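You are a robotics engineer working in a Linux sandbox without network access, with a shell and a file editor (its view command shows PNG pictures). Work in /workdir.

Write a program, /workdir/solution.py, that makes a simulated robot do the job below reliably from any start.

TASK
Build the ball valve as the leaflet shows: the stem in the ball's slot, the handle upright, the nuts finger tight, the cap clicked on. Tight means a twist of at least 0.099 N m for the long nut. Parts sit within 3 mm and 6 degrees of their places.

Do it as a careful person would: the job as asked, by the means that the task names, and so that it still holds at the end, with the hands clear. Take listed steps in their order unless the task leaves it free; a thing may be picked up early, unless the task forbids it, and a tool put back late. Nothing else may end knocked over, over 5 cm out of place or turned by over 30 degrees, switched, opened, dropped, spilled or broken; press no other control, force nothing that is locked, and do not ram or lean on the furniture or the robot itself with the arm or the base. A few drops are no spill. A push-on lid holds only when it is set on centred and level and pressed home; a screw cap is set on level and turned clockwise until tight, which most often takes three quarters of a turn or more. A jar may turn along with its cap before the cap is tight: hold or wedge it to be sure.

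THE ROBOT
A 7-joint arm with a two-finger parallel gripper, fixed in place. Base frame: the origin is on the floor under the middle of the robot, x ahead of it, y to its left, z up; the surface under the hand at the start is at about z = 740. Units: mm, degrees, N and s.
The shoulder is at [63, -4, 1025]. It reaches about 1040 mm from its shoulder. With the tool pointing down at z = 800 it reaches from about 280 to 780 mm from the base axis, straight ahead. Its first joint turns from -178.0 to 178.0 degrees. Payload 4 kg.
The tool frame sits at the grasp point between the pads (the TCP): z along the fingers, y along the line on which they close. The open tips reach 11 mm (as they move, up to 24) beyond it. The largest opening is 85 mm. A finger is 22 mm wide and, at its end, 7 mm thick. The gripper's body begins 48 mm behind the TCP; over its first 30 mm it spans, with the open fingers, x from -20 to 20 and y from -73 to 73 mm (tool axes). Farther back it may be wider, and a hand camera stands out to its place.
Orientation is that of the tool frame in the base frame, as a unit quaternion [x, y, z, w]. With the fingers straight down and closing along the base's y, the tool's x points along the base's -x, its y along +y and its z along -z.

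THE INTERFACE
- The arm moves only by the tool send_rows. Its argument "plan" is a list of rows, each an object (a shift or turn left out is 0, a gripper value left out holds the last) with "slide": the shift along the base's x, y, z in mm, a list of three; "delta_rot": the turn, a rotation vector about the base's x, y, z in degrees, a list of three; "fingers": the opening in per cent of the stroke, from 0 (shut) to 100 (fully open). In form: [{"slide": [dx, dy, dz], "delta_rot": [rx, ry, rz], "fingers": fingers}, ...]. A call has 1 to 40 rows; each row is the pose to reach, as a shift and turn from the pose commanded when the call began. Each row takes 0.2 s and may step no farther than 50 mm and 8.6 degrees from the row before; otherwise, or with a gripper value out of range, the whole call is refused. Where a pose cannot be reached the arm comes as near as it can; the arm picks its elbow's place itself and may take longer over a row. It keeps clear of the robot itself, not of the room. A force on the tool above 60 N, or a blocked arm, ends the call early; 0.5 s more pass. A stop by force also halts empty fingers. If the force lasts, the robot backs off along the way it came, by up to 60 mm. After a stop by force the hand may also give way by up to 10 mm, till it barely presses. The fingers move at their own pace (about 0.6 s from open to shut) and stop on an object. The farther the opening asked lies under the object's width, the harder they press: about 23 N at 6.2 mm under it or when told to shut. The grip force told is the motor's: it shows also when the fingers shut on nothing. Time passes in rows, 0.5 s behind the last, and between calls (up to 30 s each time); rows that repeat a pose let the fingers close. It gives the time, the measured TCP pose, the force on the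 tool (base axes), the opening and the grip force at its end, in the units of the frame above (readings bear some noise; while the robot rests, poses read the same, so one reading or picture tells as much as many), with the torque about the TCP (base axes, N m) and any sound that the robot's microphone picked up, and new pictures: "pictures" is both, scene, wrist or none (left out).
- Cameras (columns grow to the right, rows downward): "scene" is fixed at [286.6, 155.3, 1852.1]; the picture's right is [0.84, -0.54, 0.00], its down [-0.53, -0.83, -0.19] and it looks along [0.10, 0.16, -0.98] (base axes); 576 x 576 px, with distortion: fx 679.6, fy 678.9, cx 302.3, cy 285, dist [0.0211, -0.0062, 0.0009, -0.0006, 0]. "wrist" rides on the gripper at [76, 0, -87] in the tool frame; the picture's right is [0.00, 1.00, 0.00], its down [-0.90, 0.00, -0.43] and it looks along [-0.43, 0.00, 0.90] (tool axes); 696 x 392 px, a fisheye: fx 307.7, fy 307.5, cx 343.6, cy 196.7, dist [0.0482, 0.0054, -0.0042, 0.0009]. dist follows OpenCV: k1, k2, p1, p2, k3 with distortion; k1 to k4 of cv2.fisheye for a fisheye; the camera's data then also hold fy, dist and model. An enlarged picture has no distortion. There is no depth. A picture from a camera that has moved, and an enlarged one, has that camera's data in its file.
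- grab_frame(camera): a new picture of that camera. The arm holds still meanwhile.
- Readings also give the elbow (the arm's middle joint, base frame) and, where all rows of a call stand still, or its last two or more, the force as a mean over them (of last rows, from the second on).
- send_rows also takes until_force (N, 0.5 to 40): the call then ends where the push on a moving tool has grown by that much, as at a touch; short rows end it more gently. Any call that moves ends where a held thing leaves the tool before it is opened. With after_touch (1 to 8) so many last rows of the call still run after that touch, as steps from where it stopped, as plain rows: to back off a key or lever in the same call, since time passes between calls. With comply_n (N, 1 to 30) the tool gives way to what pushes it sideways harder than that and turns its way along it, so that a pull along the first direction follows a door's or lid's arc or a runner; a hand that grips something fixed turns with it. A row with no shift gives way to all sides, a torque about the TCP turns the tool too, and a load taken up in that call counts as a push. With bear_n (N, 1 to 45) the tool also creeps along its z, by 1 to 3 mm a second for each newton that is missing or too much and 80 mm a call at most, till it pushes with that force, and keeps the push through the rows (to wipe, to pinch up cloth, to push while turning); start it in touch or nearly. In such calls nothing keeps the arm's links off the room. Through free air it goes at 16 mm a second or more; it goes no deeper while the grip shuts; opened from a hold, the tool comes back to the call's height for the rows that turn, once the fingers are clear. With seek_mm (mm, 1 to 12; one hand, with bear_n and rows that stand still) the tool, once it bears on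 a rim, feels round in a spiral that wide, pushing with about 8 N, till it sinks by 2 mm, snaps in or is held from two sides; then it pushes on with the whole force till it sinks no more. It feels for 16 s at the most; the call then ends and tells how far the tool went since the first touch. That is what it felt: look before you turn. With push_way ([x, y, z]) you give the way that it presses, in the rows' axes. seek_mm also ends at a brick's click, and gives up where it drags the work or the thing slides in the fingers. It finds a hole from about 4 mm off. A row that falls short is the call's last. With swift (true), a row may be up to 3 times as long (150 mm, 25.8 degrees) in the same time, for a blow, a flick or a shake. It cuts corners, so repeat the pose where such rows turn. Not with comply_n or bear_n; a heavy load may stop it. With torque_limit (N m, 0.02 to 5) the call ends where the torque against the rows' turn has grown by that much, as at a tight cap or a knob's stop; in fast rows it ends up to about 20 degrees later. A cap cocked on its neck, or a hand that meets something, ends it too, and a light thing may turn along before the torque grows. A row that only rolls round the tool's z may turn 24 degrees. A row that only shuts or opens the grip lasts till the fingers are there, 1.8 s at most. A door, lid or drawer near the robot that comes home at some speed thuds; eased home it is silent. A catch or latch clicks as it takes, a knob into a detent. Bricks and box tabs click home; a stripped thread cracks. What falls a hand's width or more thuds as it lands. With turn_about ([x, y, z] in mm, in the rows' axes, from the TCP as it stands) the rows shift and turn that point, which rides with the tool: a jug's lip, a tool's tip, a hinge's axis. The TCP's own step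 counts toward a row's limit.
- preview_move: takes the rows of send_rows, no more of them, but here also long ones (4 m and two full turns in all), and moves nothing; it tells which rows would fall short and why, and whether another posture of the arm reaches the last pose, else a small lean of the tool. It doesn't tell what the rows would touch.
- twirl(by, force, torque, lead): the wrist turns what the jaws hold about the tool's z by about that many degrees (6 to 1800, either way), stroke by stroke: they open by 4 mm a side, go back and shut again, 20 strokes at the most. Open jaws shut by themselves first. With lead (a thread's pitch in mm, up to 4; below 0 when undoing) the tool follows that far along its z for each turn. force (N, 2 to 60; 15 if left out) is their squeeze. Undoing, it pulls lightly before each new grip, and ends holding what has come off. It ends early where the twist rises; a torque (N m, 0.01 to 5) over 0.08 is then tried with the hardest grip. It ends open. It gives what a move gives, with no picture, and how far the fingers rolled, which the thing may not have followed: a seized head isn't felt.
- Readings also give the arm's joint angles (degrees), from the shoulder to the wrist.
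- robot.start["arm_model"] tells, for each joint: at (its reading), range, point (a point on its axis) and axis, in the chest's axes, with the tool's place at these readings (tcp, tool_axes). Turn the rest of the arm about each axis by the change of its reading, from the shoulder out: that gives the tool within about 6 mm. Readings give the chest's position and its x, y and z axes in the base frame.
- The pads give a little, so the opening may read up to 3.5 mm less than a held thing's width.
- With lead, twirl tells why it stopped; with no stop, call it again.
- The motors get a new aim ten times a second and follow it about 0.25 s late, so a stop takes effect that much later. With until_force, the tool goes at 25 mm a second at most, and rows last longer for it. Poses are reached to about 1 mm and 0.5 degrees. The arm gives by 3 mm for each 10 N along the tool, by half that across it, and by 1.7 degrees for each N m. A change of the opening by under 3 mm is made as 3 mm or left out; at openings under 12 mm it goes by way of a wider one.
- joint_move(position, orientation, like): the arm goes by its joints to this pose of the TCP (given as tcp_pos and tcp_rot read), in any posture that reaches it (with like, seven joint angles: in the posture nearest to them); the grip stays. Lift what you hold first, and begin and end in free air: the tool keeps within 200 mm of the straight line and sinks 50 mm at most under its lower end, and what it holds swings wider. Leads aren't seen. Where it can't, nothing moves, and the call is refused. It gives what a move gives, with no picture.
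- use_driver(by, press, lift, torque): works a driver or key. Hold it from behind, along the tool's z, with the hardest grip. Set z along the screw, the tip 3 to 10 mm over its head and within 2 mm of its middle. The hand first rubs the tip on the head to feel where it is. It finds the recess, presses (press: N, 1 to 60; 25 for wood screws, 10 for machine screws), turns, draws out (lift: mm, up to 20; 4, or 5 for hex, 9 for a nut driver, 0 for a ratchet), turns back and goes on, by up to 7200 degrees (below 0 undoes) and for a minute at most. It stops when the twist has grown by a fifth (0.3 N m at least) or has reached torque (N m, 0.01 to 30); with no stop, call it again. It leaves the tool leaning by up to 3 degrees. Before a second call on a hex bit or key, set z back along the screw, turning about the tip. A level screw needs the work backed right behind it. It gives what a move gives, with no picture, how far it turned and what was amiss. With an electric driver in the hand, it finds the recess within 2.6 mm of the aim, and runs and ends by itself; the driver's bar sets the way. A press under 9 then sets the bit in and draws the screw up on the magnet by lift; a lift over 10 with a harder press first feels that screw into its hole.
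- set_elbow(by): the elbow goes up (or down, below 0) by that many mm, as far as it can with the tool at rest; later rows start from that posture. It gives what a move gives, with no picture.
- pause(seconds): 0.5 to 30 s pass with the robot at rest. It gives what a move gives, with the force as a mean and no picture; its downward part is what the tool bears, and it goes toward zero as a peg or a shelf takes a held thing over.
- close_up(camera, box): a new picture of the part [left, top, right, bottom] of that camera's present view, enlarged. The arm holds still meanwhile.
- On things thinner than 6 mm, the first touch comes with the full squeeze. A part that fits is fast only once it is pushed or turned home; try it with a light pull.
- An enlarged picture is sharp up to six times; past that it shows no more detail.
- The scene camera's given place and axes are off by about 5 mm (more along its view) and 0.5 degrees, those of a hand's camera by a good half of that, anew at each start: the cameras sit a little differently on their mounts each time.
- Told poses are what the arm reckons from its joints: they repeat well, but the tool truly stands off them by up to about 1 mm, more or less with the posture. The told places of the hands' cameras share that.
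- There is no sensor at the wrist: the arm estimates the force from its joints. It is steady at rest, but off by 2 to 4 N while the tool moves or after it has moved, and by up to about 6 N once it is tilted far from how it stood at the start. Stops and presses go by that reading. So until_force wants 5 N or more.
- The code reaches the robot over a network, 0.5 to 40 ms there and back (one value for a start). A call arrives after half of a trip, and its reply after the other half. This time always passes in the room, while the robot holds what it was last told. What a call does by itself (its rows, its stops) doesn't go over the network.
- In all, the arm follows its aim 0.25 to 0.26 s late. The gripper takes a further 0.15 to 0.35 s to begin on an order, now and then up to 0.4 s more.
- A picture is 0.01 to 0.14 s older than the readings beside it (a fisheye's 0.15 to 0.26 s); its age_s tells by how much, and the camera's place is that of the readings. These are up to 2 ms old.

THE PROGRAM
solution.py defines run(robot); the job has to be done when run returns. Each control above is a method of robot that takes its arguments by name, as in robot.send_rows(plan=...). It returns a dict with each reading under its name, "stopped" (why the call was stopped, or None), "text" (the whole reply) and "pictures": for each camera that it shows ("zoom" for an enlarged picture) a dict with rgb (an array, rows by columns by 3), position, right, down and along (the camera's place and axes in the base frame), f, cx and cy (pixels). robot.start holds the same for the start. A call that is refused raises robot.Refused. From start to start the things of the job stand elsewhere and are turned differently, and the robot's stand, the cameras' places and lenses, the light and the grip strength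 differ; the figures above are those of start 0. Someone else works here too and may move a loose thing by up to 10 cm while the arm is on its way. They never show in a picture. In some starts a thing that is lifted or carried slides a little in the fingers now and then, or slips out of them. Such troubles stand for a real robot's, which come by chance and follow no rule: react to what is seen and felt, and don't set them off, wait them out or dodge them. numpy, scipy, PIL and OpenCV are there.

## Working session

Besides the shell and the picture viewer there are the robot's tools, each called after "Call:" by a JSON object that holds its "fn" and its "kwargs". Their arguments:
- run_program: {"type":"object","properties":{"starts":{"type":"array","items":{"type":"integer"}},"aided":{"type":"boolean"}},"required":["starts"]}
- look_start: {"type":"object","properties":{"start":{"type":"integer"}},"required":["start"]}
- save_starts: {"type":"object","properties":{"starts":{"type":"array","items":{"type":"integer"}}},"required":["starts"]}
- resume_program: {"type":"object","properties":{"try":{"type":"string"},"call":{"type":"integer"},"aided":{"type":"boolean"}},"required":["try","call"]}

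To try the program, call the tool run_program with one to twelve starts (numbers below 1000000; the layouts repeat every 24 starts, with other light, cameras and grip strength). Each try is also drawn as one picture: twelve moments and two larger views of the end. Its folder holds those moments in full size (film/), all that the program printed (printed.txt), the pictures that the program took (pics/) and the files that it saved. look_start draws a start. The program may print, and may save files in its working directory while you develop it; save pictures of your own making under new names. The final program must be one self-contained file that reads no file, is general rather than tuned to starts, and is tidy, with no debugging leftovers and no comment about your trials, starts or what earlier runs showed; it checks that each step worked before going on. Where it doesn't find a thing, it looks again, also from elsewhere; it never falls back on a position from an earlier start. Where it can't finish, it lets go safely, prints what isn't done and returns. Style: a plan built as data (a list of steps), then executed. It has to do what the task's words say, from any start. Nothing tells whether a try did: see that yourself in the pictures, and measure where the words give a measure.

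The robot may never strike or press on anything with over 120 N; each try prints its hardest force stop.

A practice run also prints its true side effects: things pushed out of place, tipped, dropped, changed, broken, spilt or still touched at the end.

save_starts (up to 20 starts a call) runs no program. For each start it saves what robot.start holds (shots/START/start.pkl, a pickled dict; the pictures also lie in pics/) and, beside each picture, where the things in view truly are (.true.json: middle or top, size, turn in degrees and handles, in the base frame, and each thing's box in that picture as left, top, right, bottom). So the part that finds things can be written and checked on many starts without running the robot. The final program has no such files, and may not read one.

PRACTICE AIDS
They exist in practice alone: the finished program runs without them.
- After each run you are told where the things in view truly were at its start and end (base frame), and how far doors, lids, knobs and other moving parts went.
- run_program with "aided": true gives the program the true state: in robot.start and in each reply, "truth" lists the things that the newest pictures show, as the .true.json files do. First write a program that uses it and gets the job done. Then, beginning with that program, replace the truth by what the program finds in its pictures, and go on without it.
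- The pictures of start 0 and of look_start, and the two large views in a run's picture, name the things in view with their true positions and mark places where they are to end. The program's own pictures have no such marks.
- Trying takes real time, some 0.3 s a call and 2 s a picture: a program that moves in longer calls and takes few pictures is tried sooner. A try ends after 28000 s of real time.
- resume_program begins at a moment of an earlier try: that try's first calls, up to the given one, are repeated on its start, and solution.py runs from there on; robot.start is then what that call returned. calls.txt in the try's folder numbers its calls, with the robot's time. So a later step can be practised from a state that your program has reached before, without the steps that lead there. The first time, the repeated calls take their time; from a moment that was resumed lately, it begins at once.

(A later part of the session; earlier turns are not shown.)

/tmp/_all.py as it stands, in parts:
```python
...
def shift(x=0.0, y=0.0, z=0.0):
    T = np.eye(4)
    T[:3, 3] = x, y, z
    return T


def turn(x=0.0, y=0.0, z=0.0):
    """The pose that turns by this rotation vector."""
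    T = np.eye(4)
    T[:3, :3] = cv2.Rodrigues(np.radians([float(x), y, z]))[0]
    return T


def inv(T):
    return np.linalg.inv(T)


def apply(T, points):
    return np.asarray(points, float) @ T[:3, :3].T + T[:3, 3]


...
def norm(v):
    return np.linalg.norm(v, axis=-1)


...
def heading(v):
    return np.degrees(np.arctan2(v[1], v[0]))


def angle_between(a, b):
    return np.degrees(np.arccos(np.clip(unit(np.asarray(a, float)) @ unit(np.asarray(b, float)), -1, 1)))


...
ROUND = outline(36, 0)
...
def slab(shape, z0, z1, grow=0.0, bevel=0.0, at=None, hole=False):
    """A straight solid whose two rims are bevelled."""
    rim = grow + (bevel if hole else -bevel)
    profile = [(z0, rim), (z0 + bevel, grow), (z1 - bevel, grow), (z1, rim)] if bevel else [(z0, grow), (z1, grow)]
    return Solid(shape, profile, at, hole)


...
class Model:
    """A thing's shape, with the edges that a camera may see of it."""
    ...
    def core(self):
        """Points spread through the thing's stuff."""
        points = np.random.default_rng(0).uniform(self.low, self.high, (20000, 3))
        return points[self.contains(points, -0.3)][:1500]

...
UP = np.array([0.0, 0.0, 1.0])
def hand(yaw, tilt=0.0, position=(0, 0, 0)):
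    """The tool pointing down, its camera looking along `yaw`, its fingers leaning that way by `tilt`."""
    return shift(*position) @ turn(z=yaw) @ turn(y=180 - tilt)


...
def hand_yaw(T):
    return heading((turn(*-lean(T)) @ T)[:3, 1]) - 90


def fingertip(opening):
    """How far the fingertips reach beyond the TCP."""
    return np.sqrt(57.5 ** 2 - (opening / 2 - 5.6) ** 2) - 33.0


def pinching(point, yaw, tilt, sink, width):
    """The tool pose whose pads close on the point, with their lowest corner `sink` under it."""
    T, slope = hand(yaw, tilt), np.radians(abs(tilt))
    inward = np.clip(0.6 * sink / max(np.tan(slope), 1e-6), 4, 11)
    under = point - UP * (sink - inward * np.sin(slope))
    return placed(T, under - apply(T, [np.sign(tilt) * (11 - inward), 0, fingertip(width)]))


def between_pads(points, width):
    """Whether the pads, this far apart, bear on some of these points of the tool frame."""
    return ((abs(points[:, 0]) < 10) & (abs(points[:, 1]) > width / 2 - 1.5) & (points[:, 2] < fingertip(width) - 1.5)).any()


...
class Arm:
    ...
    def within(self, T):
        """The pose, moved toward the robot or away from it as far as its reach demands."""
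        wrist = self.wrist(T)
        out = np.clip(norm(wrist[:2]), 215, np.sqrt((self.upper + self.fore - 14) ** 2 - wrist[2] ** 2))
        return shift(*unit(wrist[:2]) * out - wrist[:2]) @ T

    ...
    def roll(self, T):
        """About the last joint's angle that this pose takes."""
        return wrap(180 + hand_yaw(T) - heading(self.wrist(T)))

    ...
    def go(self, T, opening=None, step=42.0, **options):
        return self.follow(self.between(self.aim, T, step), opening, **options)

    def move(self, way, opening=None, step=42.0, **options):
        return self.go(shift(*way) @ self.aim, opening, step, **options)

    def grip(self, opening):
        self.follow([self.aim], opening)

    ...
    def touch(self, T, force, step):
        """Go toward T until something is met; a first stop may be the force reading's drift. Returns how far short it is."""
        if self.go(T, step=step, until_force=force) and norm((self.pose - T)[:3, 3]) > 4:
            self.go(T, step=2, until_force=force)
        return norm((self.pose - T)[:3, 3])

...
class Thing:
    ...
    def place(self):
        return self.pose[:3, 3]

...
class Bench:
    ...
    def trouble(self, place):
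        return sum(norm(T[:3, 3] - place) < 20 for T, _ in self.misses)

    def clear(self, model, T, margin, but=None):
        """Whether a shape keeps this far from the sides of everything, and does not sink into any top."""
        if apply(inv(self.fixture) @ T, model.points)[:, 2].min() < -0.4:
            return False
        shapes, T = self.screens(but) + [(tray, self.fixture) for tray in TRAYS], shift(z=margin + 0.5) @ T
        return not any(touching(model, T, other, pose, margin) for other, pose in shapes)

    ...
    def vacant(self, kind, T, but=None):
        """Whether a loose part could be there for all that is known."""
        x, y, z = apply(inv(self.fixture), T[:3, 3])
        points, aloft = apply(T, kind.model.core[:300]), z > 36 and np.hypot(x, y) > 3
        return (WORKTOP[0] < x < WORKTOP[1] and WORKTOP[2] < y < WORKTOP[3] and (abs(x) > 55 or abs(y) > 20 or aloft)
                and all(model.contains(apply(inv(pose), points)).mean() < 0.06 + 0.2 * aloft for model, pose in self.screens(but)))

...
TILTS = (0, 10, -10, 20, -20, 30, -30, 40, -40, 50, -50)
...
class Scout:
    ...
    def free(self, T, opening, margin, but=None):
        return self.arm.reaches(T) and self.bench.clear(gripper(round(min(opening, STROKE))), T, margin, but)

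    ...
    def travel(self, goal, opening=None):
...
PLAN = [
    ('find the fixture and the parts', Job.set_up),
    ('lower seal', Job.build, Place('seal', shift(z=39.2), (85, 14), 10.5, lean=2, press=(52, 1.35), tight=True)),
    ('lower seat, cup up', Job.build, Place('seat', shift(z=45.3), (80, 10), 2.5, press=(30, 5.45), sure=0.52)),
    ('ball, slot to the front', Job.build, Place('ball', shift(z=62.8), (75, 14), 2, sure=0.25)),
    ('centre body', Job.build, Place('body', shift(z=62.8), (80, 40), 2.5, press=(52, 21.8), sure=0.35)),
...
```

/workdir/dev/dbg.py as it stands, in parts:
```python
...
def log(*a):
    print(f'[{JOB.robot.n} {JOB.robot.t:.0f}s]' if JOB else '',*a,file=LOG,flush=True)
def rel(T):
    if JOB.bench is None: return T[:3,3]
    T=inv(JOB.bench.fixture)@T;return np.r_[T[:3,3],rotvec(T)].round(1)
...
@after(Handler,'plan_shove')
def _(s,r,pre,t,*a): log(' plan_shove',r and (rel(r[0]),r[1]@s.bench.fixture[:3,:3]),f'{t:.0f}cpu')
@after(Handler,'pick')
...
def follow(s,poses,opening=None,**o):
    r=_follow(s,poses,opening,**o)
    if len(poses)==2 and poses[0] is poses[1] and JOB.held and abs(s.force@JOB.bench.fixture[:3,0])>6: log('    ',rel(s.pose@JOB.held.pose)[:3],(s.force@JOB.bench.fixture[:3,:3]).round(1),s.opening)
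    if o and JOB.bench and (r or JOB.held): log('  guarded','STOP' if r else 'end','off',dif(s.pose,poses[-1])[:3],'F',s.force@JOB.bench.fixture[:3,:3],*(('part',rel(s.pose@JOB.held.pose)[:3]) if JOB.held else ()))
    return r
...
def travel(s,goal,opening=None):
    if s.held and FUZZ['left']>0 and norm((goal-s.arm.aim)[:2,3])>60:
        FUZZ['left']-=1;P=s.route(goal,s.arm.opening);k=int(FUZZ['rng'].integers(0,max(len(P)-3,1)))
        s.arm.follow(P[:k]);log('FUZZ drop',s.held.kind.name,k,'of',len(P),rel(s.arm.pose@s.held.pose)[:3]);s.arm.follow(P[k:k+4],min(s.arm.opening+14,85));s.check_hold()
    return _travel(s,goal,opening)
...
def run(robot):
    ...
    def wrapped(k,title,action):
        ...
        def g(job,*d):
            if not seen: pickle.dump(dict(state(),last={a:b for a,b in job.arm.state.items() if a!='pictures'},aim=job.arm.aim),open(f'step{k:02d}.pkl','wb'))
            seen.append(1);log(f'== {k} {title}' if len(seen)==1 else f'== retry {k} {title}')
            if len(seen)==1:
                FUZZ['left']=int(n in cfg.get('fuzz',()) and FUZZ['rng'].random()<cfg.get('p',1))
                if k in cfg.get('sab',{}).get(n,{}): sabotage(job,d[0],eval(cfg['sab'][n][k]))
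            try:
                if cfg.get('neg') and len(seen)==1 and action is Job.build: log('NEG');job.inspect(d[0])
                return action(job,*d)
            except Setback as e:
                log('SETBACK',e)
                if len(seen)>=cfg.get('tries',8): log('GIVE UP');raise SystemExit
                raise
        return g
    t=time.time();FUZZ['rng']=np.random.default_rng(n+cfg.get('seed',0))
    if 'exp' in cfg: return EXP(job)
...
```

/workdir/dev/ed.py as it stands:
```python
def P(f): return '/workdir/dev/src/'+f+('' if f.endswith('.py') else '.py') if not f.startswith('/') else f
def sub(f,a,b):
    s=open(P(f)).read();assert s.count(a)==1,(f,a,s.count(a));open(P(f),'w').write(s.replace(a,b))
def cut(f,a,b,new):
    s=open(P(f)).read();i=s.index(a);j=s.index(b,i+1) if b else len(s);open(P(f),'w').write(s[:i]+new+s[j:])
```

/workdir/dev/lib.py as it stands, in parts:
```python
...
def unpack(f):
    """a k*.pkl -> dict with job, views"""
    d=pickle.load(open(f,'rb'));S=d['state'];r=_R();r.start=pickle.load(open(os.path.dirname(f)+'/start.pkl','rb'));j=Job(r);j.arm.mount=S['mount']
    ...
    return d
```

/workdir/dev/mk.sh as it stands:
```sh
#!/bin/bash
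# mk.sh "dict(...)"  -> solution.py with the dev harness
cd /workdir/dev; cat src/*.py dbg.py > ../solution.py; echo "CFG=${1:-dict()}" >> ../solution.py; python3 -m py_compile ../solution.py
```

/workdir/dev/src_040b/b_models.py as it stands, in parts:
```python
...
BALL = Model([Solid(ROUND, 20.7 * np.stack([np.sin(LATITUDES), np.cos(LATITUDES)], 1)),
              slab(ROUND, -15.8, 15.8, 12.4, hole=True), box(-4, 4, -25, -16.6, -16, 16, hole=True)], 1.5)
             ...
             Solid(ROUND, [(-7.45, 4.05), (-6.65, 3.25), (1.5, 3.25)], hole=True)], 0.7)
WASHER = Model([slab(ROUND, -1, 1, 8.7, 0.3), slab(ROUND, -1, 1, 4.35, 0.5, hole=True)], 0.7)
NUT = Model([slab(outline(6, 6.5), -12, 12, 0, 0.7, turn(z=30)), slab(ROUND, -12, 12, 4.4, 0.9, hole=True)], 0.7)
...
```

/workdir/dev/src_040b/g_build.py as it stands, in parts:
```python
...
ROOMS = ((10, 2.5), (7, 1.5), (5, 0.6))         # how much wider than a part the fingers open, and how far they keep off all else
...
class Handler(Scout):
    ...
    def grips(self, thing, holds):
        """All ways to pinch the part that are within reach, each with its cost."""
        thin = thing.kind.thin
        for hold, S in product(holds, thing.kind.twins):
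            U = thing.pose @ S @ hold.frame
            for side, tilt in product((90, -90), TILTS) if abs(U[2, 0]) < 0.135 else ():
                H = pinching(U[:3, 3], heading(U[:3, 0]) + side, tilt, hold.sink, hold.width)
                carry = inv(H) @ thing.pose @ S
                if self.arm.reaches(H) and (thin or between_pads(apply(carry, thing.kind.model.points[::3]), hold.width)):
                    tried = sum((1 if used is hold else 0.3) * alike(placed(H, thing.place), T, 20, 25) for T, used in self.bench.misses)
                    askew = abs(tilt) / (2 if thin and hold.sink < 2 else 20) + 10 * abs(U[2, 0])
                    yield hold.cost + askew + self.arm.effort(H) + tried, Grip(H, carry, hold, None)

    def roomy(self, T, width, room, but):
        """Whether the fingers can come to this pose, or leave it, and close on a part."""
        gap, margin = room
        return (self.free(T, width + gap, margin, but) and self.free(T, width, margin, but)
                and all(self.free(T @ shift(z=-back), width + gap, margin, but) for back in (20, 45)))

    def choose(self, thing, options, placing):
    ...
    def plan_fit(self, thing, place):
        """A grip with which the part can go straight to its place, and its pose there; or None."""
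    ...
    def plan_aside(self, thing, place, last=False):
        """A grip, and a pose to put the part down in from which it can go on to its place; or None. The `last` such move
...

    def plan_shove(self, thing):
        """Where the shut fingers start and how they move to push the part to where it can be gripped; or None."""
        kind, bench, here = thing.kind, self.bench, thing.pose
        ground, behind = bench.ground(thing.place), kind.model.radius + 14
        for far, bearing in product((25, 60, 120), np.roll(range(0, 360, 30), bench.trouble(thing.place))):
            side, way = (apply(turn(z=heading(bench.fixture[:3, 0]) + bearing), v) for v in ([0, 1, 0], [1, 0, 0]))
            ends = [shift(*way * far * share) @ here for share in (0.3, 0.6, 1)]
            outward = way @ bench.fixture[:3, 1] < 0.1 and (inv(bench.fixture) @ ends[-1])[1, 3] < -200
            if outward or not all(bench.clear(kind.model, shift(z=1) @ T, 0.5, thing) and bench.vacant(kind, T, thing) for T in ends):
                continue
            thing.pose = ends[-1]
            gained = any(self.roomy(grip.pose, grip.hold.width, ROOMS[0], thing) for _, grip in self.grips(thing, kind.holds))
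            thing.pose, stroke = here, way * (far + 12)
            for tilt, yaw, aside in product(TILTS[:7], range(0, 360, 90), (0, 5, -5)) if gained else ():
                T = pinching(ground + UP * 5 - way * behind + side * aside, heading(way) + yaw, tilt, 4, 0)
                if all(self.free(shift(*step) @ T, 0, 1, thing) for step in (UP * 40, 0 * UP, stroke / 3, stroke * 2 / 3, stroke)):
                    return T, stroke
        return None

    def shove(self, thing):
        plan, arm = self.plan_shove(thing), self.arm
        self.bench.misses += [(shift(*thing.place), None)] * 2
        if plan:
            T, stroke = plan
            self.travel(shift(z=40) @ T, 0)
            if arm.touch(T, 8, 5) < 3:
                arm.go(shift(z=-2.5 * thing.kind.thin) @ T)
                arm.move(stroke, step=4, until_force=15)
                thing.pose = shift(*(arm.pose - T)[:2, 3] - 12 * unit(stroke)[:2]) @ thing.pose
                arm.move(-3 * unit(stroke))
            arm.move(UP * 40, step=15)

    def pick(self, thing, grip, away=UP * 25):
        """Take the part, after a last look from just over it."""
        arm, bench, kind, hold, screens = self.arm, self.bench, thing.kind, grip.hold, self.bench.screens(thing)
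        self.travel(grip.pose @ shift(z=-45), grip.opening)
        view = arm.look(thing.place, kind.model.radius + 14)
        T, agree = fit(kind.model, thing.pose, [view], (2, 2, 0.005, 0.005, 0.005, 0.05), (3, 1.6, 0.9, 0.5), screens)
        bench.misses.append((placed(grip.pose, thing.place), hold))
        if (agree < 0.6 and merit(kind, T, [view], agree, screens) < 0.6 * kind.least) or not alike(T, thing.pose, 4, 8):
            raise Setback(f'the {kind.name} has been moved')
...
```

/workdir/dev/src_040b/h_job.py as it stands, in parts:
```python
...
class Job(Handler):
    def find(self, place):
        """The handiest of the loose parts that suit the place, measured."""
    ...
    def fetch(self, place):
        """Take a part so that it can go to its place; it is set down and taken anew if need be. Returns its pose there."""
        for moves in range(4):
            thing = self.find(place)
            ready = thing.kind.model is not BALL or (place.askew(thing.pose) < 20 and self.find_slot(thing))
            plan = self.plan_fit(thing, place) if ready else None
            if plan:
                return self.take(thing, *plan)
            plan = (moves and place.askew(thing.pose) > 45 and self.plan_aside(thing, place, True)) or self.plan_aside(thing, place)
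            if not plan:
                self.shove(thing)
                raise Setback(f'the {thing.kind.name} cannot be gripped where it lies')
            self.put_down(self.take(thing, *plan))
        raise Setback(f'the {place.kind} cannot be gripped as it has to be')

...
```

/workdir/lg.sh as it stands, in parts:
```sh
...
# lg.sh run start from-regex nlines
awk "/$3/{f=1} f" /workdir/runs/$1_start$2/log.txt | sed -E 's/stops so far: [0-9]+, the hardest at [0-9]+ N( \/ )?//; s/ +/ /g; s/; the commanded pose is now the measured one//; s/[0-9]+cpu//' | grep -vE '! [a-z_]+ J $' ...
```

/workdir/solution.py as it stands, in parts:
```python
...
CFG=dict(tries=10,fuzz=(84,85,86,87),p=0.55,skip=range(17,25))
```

```bash
cd /workdir/dev; cat > /tmp/e.py <<'E'
from ed import *
sub('b_models.py',"WASHER = Model([slab(ROUND, -1, 1, 8.7, 0.3), slab(ROUND, -1, 1, 4.35, 0.5, hole=True)], 0.7)","WASHER = Model([slab(ROUND, -1, 1, 8.85), slab(ROUND, -1, 1, 4.35, 0.3, hole=True)], 0.7)")
sub('g_build.py',"product((90, -90), TILTS) if abs(U[2, 0]) < 0.135 else ():","product((90, -90), (0,) if hold.shaky else TILTS) if abs(U[2, 0]) < 0.135 else ():")
sub('g_build.py',"""        \"\"\"Whether the fingers can come to this pose, or leave it, and close on a part.\"\"\"
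        gap, margin = room
        return (self.free(T, width + gap, margin, but) and self.free(T, width, margin, but)
                and all(self.free(T @ shift(z=-back), width + gap, margin, but) for back in (20, 45)))
""","""        \"\"\"Whether the fingers can come to this pose, or leave it, and close on one part alone.\"\"\"
        gap, margin = room
        return (self.free(T, width + gap, margin, but) and self.free(T, width, margin, but)
                and all(self.free(T @ shift(z=-back), width + gap, margin, but) for back in (20, 45))
                and not any(between_pads(apply(inv(T) @ other.pose, other.kind.model.points), width) for other in self.bench.loose
                            if other is not but and norm(other.place - T[:3, 3]) < 45))
""")
cut('g_build.py',"    def plan_shove(self, thing):","    def pick(self, thing","""    def plan_shove(self, thing):
        \"\"\"Where the shut fingers start, behind the part or on top of it, how far they have to go to meet it, and how far they
        then take it along, to where it can be gripped; or None.\"\"\"
        kind, bench, here = thing.kind, self.bench, thing.pose
        ground, top = bench.ground(thing.place), np.r_[thing.place[:2], apply(here, kind.model.points)[:, 2].max()]
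        for far, bearing in product((12, 25, 60, 120), np.roll(range(0, 360, 30), 5 * bench.trouble(thing.place))):
            side, way = (apply(turn(z=heading(bench.fixture[:3, 0]) + bearing), v) for v in ([0, 1, 0], [1, 0, 0]))
            ends = [shift(*way * far * share) @ here for share in (0.3, 0.6, 1)]
            outward = way @ bench.fixture[:3, 1] < 0.1 and (inv(bench.fixture) @ ends[-1])[1, 3] < -200
            if outward or not all(bench.clear(kind.model, shift(z=1) @ T, 0.3, thing) and bench.vacant(kind, T, thing) for T in ends):
                continue
            thing.pose = shift(z=min(bench.ground(ends[-1][:3, 3])[2] - ground[2], 0)) @ ends[-1]
            gained = any(self.roomy(grip.pose, grip.hold.width, ROOMS[1], thing) for cost, grip in self.grips(thing, kind.holds) if cost < 5)
            thing.pose = here
            starts = [(ground - way * (kind.model.radius + 14), 12)] * (kind.model is not WASHER) + [(top, 0)] * (kind.model is not BALL)
            for (point, slack), tilt, yaw, aside in product(starts, TILTS[:9], range(0, 360, 45), (0, 6, -6)) if gained else ():
                T, stroke = pinching(point + UP * 5 + side * aside, heading(way) + yaw, tilt, 4, 0), way * (far + slack)
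                if all(self.free(shift(*step) @ T, 0, 1, thing) for step in (0 * UP, stroke, stroke / 3, stroke * 2 / 3, UP * 40)):
                    return T, way * slack, way * far
        return None

    def shove(self, thing):
        plan, arm = self.plan_shove(thing), self.arm
        self.bench.misses.append((shift(*thing.place), None))
        if plan:
            T, slack, stroke = plan
            self.handled.add(thing.kind)
            self.travel(shift(z=40) @ T, 0)
            if arm.touch(T, 8, 5) < 3:
                arm.go(shift(z=-2.5 * thing.kind.thin if slack.any() else -4.5) @ T)
                arm.move(slack + stroke, step=4, until_force=15)
                thing.pose = shift(*(arm.pose - T)[:2, 3] - slack[:2]) @ thing.pose
                arm.move(-slack / 4)
            arm.move(UP * 40, step=15)

""")
sub('h_job.py',"""            thing = self.find(place)
            ready =""","""            thing = self.find(place)
            if self.bench.trouble(thing.place) % 5 == 4:
                self.shove(thing)
                continue
            ready =""")
E
cat ed.py; PYTHONPATH=.:$PYTHONPATH python3 /tmp/e.py; grep -n "between_pads" src/*.py
```

```text
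def P(f): return '/workdir/dev/src/'+f+('' if f.endswith('.py') else '.py') if not f.startswith('/') else f
def sub(f,a,b):
    s=open(P(f)).read();assert s.count(a)==1,(f,a,s.count(a));open(P(f),'w').write(s.replace(a,b))
def cut(f,a,b,new):
    s=open(P(f)).read();i=s.index(a);j=s.index(b,i+1) if b else len(s);open(P(f),'w').write(s[:i]+new+s[j:])
src/d_arm.py:41:def between_pads(points, width):
src/g_build.py:27:                if self.arm.reaches(H) and (thin or between_pads(apply(carry, thing.kind.model.points[::3]), hold.width)):
src/g_build.py:37:                and not any(between_pads(apply(inv(T) @ other.pose, other.kind.model.points), width) for other in self.bench.loose
```

```bash
cd /workdir/dev; cat > /tmp/e.py <<'E'
from ed import *
sub('g_build.py',"""        gap, margin = room
        return (self.free""","""        gap, margin = room
        others = (apply(inv(T) @ other.pose, other.kind.model.core[:200]) for other in self.bench.loose if other is not but)
        return (self.free""")
sub('g_build.py',"""                and not any(between_pads(apply(inv(T) @ other.pose, other.kind.model.points), width) for other in self.bench.loose
                            if other is not but and norm(other.place - T[:3, 3]) < 45))
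""","""                and not any((abs(points - [0, 0, fingertip(width) - 19]) < [11, width / 2, 19]).all(1).any() for points in others))
""")
sub('/workdir/dev/dbg.py',"log(' plan_shove',r and (rel(r[0]),r[1]@s.bench.fixture[:3,:3]),f'{t:.0f}cpu')","log(' plan_shove',r and (rel(r[0])[:3],round(np.degrees(np.arctan2(-r[0][2,0],-r[0][2,2]))),norm(r[1]),(r[2]@s.bench.fixture[:3,:3]).round()),f'{t:.0f}cpu')")
sub('/workdir/dev/dbg.py',"k=int(FUZZ['rng'].integers(0,max(len(P)-3,1)))","k=int(FUZZ['rng'].integers(max(len(P)-CFG.get('near',999),0),max(len(P)-3*('near' not in CFG),1)+('near' in CFG)))")
sub('/workdir/dev/dbg.py',"    if s.held and FUZZ['left']>0 and norm((goal-s.arm.aim)[:2,3])>60:","    if s.held and FUZZ['left']>0 and norm((goal-s.arm.aim)[:2,3])>60 and ('near' not in CFG or norm(rel(goal)[:2])<125):")
sub('/workdir/dev/dbg.py',"s.arm.follow(P[k:k+4],min(s.arm.opening+14,85))","s.arm.follow(P[k:k+4] or P[-1:],min(s.arm.opening+14,85))")
sub('/workdir/dev/dbg.py',"int(n in cfg.get('fuzz',()) and FUZZ","int(n in cfg.get('fuzz',()) and k in cfg.get('fsteps',range(99)) and FUZZ")
sub('/workdir/dev/dbg.py',"log('GIVE UP');raise SystemExit","""
                    log('GIVE UP')
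                    if not cfg.get('go_on') or k<9: raise SystemExit
                    job.missing[d[0].kind]-=1;job.lost=None;return""")
E
PYTHONPATH=.:$PYTHONPATH python3 /tmp/e.py; sed -i 's/if len(seen)>=cfg.get(.tries.,8): $/if len(seen)>=cfg.get("tries",8):/' dbg.py; grep -n -A5 "len(seen)>=" dbg.py
cat > /tmp/t.py <<'E'
from lib import *
import time
for f in ['../runs/041_start84/k189_measure.pkl','../runs/041_start85/k193_measure.pkl','../runs/041_start86/k166_measure.pkl','../runs/041_start84/k109_measure.pkl']:
    d=unpack(f);j=d['job'];b=j.bench;th=min(b.loose,key=lambda t:norm(t.place-d['pose'][:3,3]));th.pose=d['pose'];F=inv(b.fixture)
    j.arm.aim=j.arm.within(b.fixture@hand(90,0,(0,-120,330)))
    place=PLAN[9][2]
    for fn in (lambda:j.plan_fit(th,place),lambda:j.plan_aside(th,place),lambda:j.plan_shove(th)):
        t=time.time();r=fn();print(f[-32:],(F@th.pose)[:3,3],r and ((F@r[0])[:3,3],angle_between(r[0][:3,2],-UP),hand_yaw(F@r[0]),r[2]@b.fixture[:3,:3]) if r is None or len(r)==3 else (r[0].hold[1:],r[0].opening),round(time.time()-t))
E
PYTHONPATH=.:$PYTHONPATH python3 /tmp/t.py 2>&1 | tail -20
```

```text
178:                if len(seen)>=cfg.get("tries",8):
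179-                    log('GIVE UP')
180-                    if not cfg.get('go_on') or k<9: raise SystemExit
181-                    job.missing[d[0].kind]-=1;job.lost=None;return
182-                raise
183-        return g
uns/041_start84/k189_measure.pkl [57.18 31.85 10.6 ] None 4
uns/041_start84/k189_measure.pkl [57.18 31.85 10.6 ] None 11
uns/041_start84/k189_measure.pkl [57.18 31.85 10.6 ] (array([61.41, 31.84, 38.37]), np.float64(10.000000000649868), np.float64(-179.99883496006987), array([60.  ,  0.  , -0.05])) 56
uns/041_start85/k193_measure.pkl [-13.36 -30.48  97.64] None 6
uns/041_start85/k193_measure.pkl [-13.36 -30.48  97.64] None 19
uns/041_start85/k193_measure.pkl [-13.36 -30.48  97.64] (array([-13.39, -36.5 , 123.86]), np.float64(0.00011459665254114654), np.float64(44.99996622041343), array([12.  , -0.  ,  0.02])) 14
uns/041_start86/k166_measure.pkl [205.04  36.66   9.23] ((17.4, 3.5, 1.25, 0.7, False), 27.4) 2
uns/041_start86/k166_measure.pkl [205.04  36.66   9.23] ((17.4, 1.1, 1.0, 3.5, True), 27.4) 7
uns/041_start86/k166_measure.pkl [205.04  36.66   9.23] (array([205.01,  36.63,  36.69]), np.float64(0.00011459665254114654), np.float64(-3.8263017756889894e-05), array([12.  , -0.  ,  0.01])) 2
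uns/041_start84/k109_measure.pkl [214.82  15.63   7.  ] None 8
uns/041_start84/k109_measure.pkl [214.82  15.63   7.  ] ((17.4, 1.1, 0.0, 3.5, True), 27.4) 9
uns/041_start84/k109_measure.pkl [214.82  15.63   7.  ] (array([214.84,  15.63,  33.23]), np.float64(0.00011459347208369784), np.float64(5.68665346634134e-06), array([12.  ,  0.  , -0.01])) 13
```

```bash
cd /workdir/dev; ./mk.sh "dict(tries=10,fuzz=range(88,96),p=0.6,fsteps=range(9,28),near=10,go_on=True,skip=range(15,25))"; tail -1 ../solution.py
```

```text
CFG=dict(tries=10,fuzz=range(88,96),p=0.6,fsteps=range(9,28),near=10,go_on=True,skip=range(15,25))
```

Call:
{"fn": "run_program", "kwargs": {"starts": [88,89,90,91,92,93,94,95], "aided": true}}

```text
start 88: the program ran to its end; ended at 1816 s after 909 calls; force stops 0; side effects: none; picture: runs/042_start88/film.png
truly, at the start (base frame, mm): body seal middle [278.0, 599.0, 755.0], turned -42.0 degrees; body seal middle [220.0, 658.0, 755.0], turned -47.0 degrees; ball seat middle [512.0, 458.0, 746.0], turned 119.0 degrees; ball seat middle [148.0, 531.0, 745.0], turned -34.0 degrees; slotted ball middle [165.0, 353.0, 756.0], turned 61.0 degrees; centre body middle [267.0, 282.0, 763.0], turned -70.0 degrees; upper valve end middle [79.0, 597.0, 755.0], turned 142.0 degrees; stud washer middle [523.0, 368.0, 755.0], turned -45.0 degrees; stud washer middle [565.0, 261.0, 747.0], turned -33.0 degrees; stud washer middle [589.0, 235.0, 747.0], turned -47.0 degrees; stud washer middle [629.0, 262.0, 755.0], turned -45.0 degrees; valve stem middle [401.0, 250.0, 752.0], turned -45.0 degrees; gland ring middle [441.0, 216.0, 757.0], turned -45.0 degrees; wing handle middle [478.0, 180.0, 781.0], turned -45.0 degrees; long nut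 middle [533.0, 300.0, 752.0], turned 134.0 degrees; long nut middle [398.0, 297.0, 750.0], turned 143.0 degrees
truly, at the end (base frame, mm): body seal middle [364.0, 435.0, 779.0], turned -17.0 degrees; slotted ball middle [365.0, 435.0, 803.0], turned -45.0 degrees; centre body middle [361.0, 432.0, 804.0], turned -45.0 degrees; upper valve end middle [365.0, 435.0, 836.0], turned 135.0 degrees; stud washer middle [323.0, 435.0, 838.0], turned -75.0 degrees; stud washer middle [405.0, 435.0, 838.0], turned -38.0 degrees; stud washer middle [364.0, 394.0, 838.0], turned -35.0 degrees; valve stem middle [333.0, 403.0, 802.0], turned -45.0 degrees; gland ring middle [328.0, 398.0, 802.0], turned -51.0 degrees; wing handle middle [322.0, 392.0, 801.0], turned 135.0 degrees; long nut middle [533.0, 300.0, 752.0], turned 134.0 degrees; long nut middle [364.0, 476.0, 851.0], turned -174.0 degrees; long nut middle [566.0, 430.0, 746.0], turned 90.0 degrees; long nut middle [364.0, 394.0, 851.0], turned -154.0 degrees; stem cap middle [314.0, 384.0, 801.0], turned -45.0 degrees
washer 1: the washer slipped out of the fingers
nut 1: the nut slipped out of the fingers
nut 2: the nut slipped out of the fingers
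gland ring: the ring slipped out of the fingers
gland ring: the fingers did not get hold of the ring
gland ring: the fingers did not get hold of the ring
handle: the handle slipped out of the fingers
The valve is built.

start 89: the simulator could not run this start; take another

start 90: the simulator could not run this start; take another

start 91: the program ran to its end; ended at 2019 s after 996 calls; force stops 0; side effects: none; picture: runs/042_start91/film.png
truly, at the start (base frame, mm): body seal middle [247.0, 708.0, 755.0], turned -45.0 degrees; body seal middle [194.0, 764.0, 755.0], turned -43.0 degrees; ball seat middle [322.0, 730.0, 746.0], turned 95.0 degrees; ball seat middle [76.0, 629.0, 745.0], turned -53.0 degrees; slotted ball middle [141.0, 537.0, 756.0], turned 55.0 degrees; centre body middle [-14.0, 672.0, 763.0], turned -160.0 degrees; upper valve end middle [212.0, 463.0, 755.0], turned 119.0 degrees; stud washer middle [459.0, 429.0, 747.0], turned -46.0 degrees; stud washer middle [516.0, 393.0, 747.0], turned -23.0 degrees; stud washer middle [563.0, 353.0, 747.0], turned -45.0 degrees; stud washer middle [594.0, 368.0, 755.0], turned -45.0 degrees; valve stem middle [366.0, 356.0, 752.0], turned -45.0 degrees; gland ring middle [406.0, 322.0, 757.0], turned -45.0 degrees; wing handle middle [443.0, 286.0, 781.0], turned -45.0 degrees; long nut middle [671.0, 324.0, 746.0], turned -125.0 degrees; long nut middle [199.0, 615.0, 746.0], turned -88.0 degrees
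truly, at the end (base frame, mm): body seal middle [329.0, 541.0, 779.0], turned -41.0 degrees; slotted ball middle [330.0, 541.0, 803.0], turned -43.0 degrees; centre body middle [326.0, 537.0, 804.0], turned -45.0 degrees; upper valve end middle [329.0, 541.0, 836.0], turned 135.0 degrees; stud washer middle [370.0, 541.0, 838.0], turned -30.0 degrees; stud washer middle [288.0, 541.0, 838.0], turned -24.0 degrees; stud washer middle [329.0, 500.0, 838.0], turned -145.0 degrees; valve stem middle [298.0, 509.0, 802.0], turned -45.0 degrees; gland ring middle [293.0, 504.0, 802.0], turned -45.0 degrees; wing handle middle [287.0, 497.0, 801.0], turned -45.0 degrees; long nut middle [671.0, 324.0, 746.0], turned -125.0 degrees; long nut middle [199.0, 615.0, 746.0], turned -88.0 degrees; long nut middle [329.0, 500.0, 851.0], turned -150.0 degrees; long nut middle [329.0, 582.0, 851.0], turned 128.0 degrees; stem cap middle [279.0, 489.0, 801.0], turned -45.0 degrees
upper seal: the fingers did not get hold of the seal
washer 1: the washer slipped out of the fingers
washer 3: the washer slipped out of the fingers
nut 2: the nut slipped out of the fingers
gland ring: the ring slipped out of the fingers
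handle: the handle slipped out of the fingers
The valve is built.

start 92: the simulator could not run this start; take another

start 93: the simulator could not run this start; take another

start 94: the program ran to its end; ended at 2147 s after 1055 calls; force stops 0; side effects: none; picture: runs/042_start94/film.png
truly, at the start (base frame, mm): body seal middle [434.0, 606.0, 755.0], turned -45.0 degrees; body seal middle [364.0, 660.0, 755.0], turned -49.0 degrees; ball seat middle [613.0, 481.0, 746.0], turned 20.0 degrees; ball seat middle [318.0, 518.0, 745.0], turned -60.0 degrees; slotted ball middle [378.0, 475.0, 756.0], turned 115.0 degrees; centre body middle [276.0, 734.0, 763.0], turned -116.0 degrees; upper valve end middle [176.0, 558.0, 755.0], turned -50.0 degrees; stud washer middle [660.0, 350.0, 752.0], turned -49.0 degrees; stud washer middle [692.0, 293.0, 747.0], turned -32.0 degrees; stud washer middle [726.0, 246.0, 747.0], turned -45.0 degrees; stud washer middle [770.0, 262.0, 755.0], turned -54.0 degrees; valve stem middle [542.0, 250.0, 752.0], turned -45.0 degrees; gland ring middle [583.0, 216.0, 757.0], turned -45.0 degrees; wing handle middle [619.0, 180.0, 781.0], turned -45.0 degrees; long nut middle [467.0, 535.0, 746.0], turned 32.0 degrees; long nut middle [485.0, 288.0, 746.0], turned -175.0 degrees
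truly, at the end (base frame, mm): 
ball, slot to the front: the ball slipped out of the fingers
washer 1: the fingers did not get hold of the washer
washer 1: the fingers did not get hold of the washer
washer 1: the washer has been moved
washer 1: the washer slipped out of the fingers
washer 3: the fingers did not get hold of the washer
washer 3: the washer slipped out of the fingers
washer 4: the fingers did not get hold of the washer
washer 4: the washer slipped out of the fingers
nut 1: the nut slipped out of the fingers
nut 2: the nut slipped out of the fingers
nut 2: something lies where the nut was to be put down
gland ring: the ring slipped out of the fingers
handle: the handle slipped out of the fingers
The valve is built.

start 95: the simulator could not run this start; take another
```

```bash
cd /workdir; ls -d runs/042*; for s in 89 90 92 93 95; do echo "-- $s"; ls runs/042_start$s 2>/dev/null | wc -l; tail -2 runs/042_start$s/log.txt 2>/dev/null | cut -c1-200; ls -la --time-style=full-iso runs/042_start$s/log.txt 2>/dev/null; done; for s in 88 91 94; do tail -1 runs/042_start$s/log.txt; done; df -h /workdir /tmp | cat; free -m; du -sh runs
```

```text
runs/042_start88
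runs/042_start89
runs/042_start90
runs/042_start91
runs/042_start92
runs/042_start93
runs/042_start94
runs/042_start95
-- 89
278
[1019 2057s]  plan_fit None 0cpu
[1019 2057s]  plan_aside w17.4 s1.1 o27.4 pick yaw 75 tilt 0 roll -100 -> [260.   55.   22.9] yaw 150 tilt 0 roll -16 1106cpu
-rw-r--r-- 1 agent agent 31958 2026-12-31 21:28:46.411862938 +0000 runs/042_start89/log.txt
-- 90
231
[909 1792s] SETBACK the washer cannot be gripped where it lies
[909 1792s] == retry 12 washer 4
-rw-r--r-- 1 agent agent 27635 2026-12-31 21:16:01.247830664 +0000 runs/042_start90/log.txt
-- 92
280
[1016 2222s]  plan_aside w24 s4 o29 pick yaw 154 tilt 0 roll -34 -> [-100.  -125.     6.5] yaw 105 tilt 0 roll -96 6cpu
[1026 2243s]  pick g35.5 0.71 moved [ 0.1 -0.4 -0.   0.  -0.  -0. ] op 24.1 carry [-0.1   0.   -0.53] s179
-rw-r--r-- 1 agent agent 33019 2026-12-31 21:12:56.415822868 +0000 runs/042_start92/log.txt
-- 93
143
[486 801s]  plan_fit None 0cpu
[486 801s]  plan_aside w17.4 s1.1 o27.4 pick yaw 90 tilt 0 roll -108 -> [260.   65.   22.9] yaw 105 tilt 0 roll -64 1072cpu
-rw-r--r-- 1 agent agent 15620 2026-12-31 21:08:42.915812176 +0000 runs/042_start93/log.txt
-- 95
250
[941 1776s]  plan_fit None 0cpu
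[941 1776s]  plan_aside w17.4 s1.1 o27.4 pick yaw -90 tilt 0 roll 84 -> [260.   65.   22.9] yaw 105 tilt 0 roll -59 958cpu
-rw-r--r-- 1 agent agent 30638 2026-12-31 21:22:46.019847737 +0000 runs/042_start95/log.txt
[909 1816s] END real 1996 cpu 251
[996 2019s] END real 2224 cpu 282
[1055 2147s] END real 2365 cpu 350
Filesystem      Size  Used Avail Use% Mounted on
/dev/vda        252G   12G   70G  15% /
/dev/vda        252G   12G   70G  15% /
               total        used        free      shared  buff/cache   available
Mem:            3984         351        3679          13         155        3633
Swap:              0           0           0
9.4G	runs
```

```bash
cd /workdir; for s in 89 90 92 93 95; do echo "-- $s"; grep -E "measure|plan_|FUZZ|LOST|SETBACK|== |survey" runs/042_start$s/log.txt | grep -v "pick SETBACK" | tail -11 | sed -E 's/fits \[[^]]*\]//; s/ +/ /g' | cut -c1-175; done; dmesg 2>/dev/null | tail -5; for s in 88 89 90 91 92 93 94 95; do echo -n "$s: "; grep -oE "(plan_[a-z]+|spot [a-z]+|survey).* [0-9]+cpu" runs/042_start$s/log.txt | sed -E 's/^(plan_[a-z]+|spot|survey).* ([0-9]+)cpu/\2 \1/' | sort -rn | head -5 | tr '\n' ','; echo; done
```

```text
-- 89
[991 2000s] SETBACK the fingers did not get hold of the washer
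[991 2000s] == retry 12 washer 4
[997 2008s] measure washer 0.72 [138.2 -48. 1. -0. 0.1 89.8] true-est [ 1.14 -1.29 -0.69] tilt 180 yaw 179 1cpu s178
[997 2008s] plan_fit None 4cpu
[997 2008s] plan_aside w17.4 s1.1 o27.4 pick yaw 180 tilt 0 roll 4 -> [160. 55. 15.] yaw 120 tilt 0 roll -55 11cpu
[1007 2037s] LOST washer [159.9 54.3 39.4]
[1007 2037s] SETBACK the washer slipped out of the fingers
[1007 2037s] == retry 12 washer 4
[1019 2057s] measure washer 0.65 [146.6 -20.5 7.1 -7. -90.7 -16. ] true-est [ 0.77 -0.81 1.21] tilt 90 yaw -105 1cpu s183
[1019 2057s] plan_fit None 0cpu
[1019 2057s] plan_aside w17.4 s1.1 o27.4 pick yaw 75 tilt 0 roll -100 -> [260. 55. 22.9] yaw 150 tilt 0 roll -16 1106cpu
-- 90
[902 1754s] plan_fit None 6cpu
[902 1754s] plan_aside None 11cpu
[902 1754s] plan_shove None 119cpu
[902 1754s] SETBACK the washer cannot be gripped where it lies
[902 1754s] == retry 12 washer 4
[909 1792s] measure washer 0.61 [ 39.7 27.7 10.6 -0.1 -0. 135.6] true-est [ 0.96 -0.44 -0.21] tilt 0 yaw -99 1cpu s144
[909 1792s] plan_fit None 6cpu
[909 1792s] plan_aside None 11cpu
[909 1792s] plan_shove None 117cpu
[909 1792s] SETBACK the washer cannot be gripped where it lies
[909 1792s] == retry 12 washer 4
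-- 92
[983 2161s] measure nut 0.49 [-149.6 -50.2 12. -0. -0.1 45.2] true-est [118.47 78.93 99.02] tilt 180 yaw -136 1cpu s170
[983 2161s] plan_fit w13 s-2 o23 pick yaw 75 tilt 0 roll -127 -> [ 29. -29. 110.7] yaw 90 tilt 0 roll -91 0cpu
[994 2177s] FUZZ drop nut 13 of 18 [-15.5 -34.3 133.8]
[995 2179s] LOST nut [ 29.2 -29.2 133.8]
[995 2179s] SETBACK the nut slipped out of the fingers
[995 2179s] == retry 14 nut 2
[1001 2189s] measure nut 0.27 [ 26.3 -16.9 115.4 78.5 58. 81.9] true-est [-57.46 45.68 -4.34] tilt 180 yaw -136 1cpu s173
[1010 2214s] measure nut 0.56 [-17.5 -22.2 102.8 80.4 47.9 48.1] true-est [-13.59 50.95 8.18] tilt 180 yaw -136 1cpu s176
[1016 2222s] measure nut 0.51 [-17.6 -21.9 102.9 79.8 49.5 49.6] true-est [-13.5 50.61 8.09] tilt 180 yaw -136 1cpu s178
[1016 2222s] plan_fit None 0cpu
[1016 2222s] plan_aside w24 s4 o29 pick yaw 154 tilt 0 roll -34 -> [-100. -125. 6.5] yaw 105 tilt 0 roll -96 6cpu
-- 93
[456 752s] == 11 washer 3
[462 761s] measure washer 0.81 [308.9 49.6 15. 0. -0. 41.9] true-est [-0.33 0.32 -0.11] tilt 0 yaw -4 1cpu s076
[462 761s] plan_fit w17.4 s5 o27.4 pick yaw -178 tilt 0 roll 18 -> [-29. -29. 97.7] yaw 170 tilt 0 roll -29 3cpu
[473 781s] FUZZ drop washer 20 of 25 [ 21.9 -16.7 127.2]
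[474 782s] LOST washer [-29.4 -28.3 127.8]
[474 782s] SETBACK the washer slipped out of the fingers
[474 782s] == retry 11 washer 3
[480 792s] measure washer 0.53 [-38.7 -11.1 108.5 118.8 15.8 118.3] true-est [ 8.57 39.5 -10.72] tilt 0 yaw 87 1cpu s079
[486 801s] measure washer 0.58 [ -38.7 17.9 108.4 -118.4 19. -116.4] true-est [ 8.57 10.42 -10.58] tilt 0 yaw 87 1cpu s081
[486 801s] plan_fit None 0cpu
[486 801s] plan_aside w17.4 s1.1 o27.4 pick yaw 90 tilt 0 roll -108 -> [260. 65. 22.9] yaw 105 tilt 0 roll -64 1072cpu
-- 95
[898 1693s] plan_aside w17.4 s1.1 o27.4 pick yaw 95 tilt 0 roll -71 -> [260. 65. 15.] yaw 135 tilt 0 roll -29 11cpu
[917 1737s] measure washer 0.81 [259.7 66.1 16.5 -0. -0.1 48.3] true-est [ 0.55 -0.61 -0.4 ] tilt 0 yaw 80 1cpu s157
[917 1737s] plan_fit w17.4 s5 o27.4 pick yaw 178 tilt 0 roll 14 -> [ 29. -29. 97.7] yaw -170 tilt 0 roll 3 4cpu
[928 1756s] FUZZ drop washer 13 of 19 [ 94.8 -2. 128. ]
[929 1758s] LOST washer [ 28.8 -29. 128. ]
[929 1758s] SETBACK the washer slipped out of the fingers
[929 1758s] == retry 12 washer 4
[935 1766s] measure washer 0.47 [ 38.9 -11.5 110.7 116.7 15.3 120.3] true-est [ -9.26 39.81 -12.02] tilt 0 yaw -104 1cpu s160
[941 1776s] measure washer 0.6 [ 39. -9.5 108.3 125.9 1.7 127. ] true-est [-9.37 37.75 -9.69] tilt 0 yaw -104 1cpu s162
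[941 1776s] plan_fit None 0cpu
[941 1776s] plan_aside w17.4 s1.1 o27.4 pick yaw -90 tilt 0 roll 84 -> [260. 65. 22.9] yaw 105 tilt 0 roll -59 958cpu
88: 60 survey,14 spot,10 spot,9 spot,8 spot,
89: 1106 plan_aside,61 survey,61 plan_shove,55 plan_shove,53 plan_shove,
90: 121 plan_shove,119 plan_shove,117 plan_shove,115 plan_shove,108 plan_shove,
91: 60 survey,15 spot,10 spot,9 plan_fit,9 plan_aside,
92: 112 plan_shove,110 plan_shove,60 survey,53 plan_shove,53 plan_shove,
93: 1072 plan_aside,60 survey,15 spot,10 spot,9 spot,
94: 61 survey,15 spot,13 plan_shove,11 plan_aside,10 spot,
95: 958 plan_aside,61 survey,51 survey,38 spot,20 spot,
```

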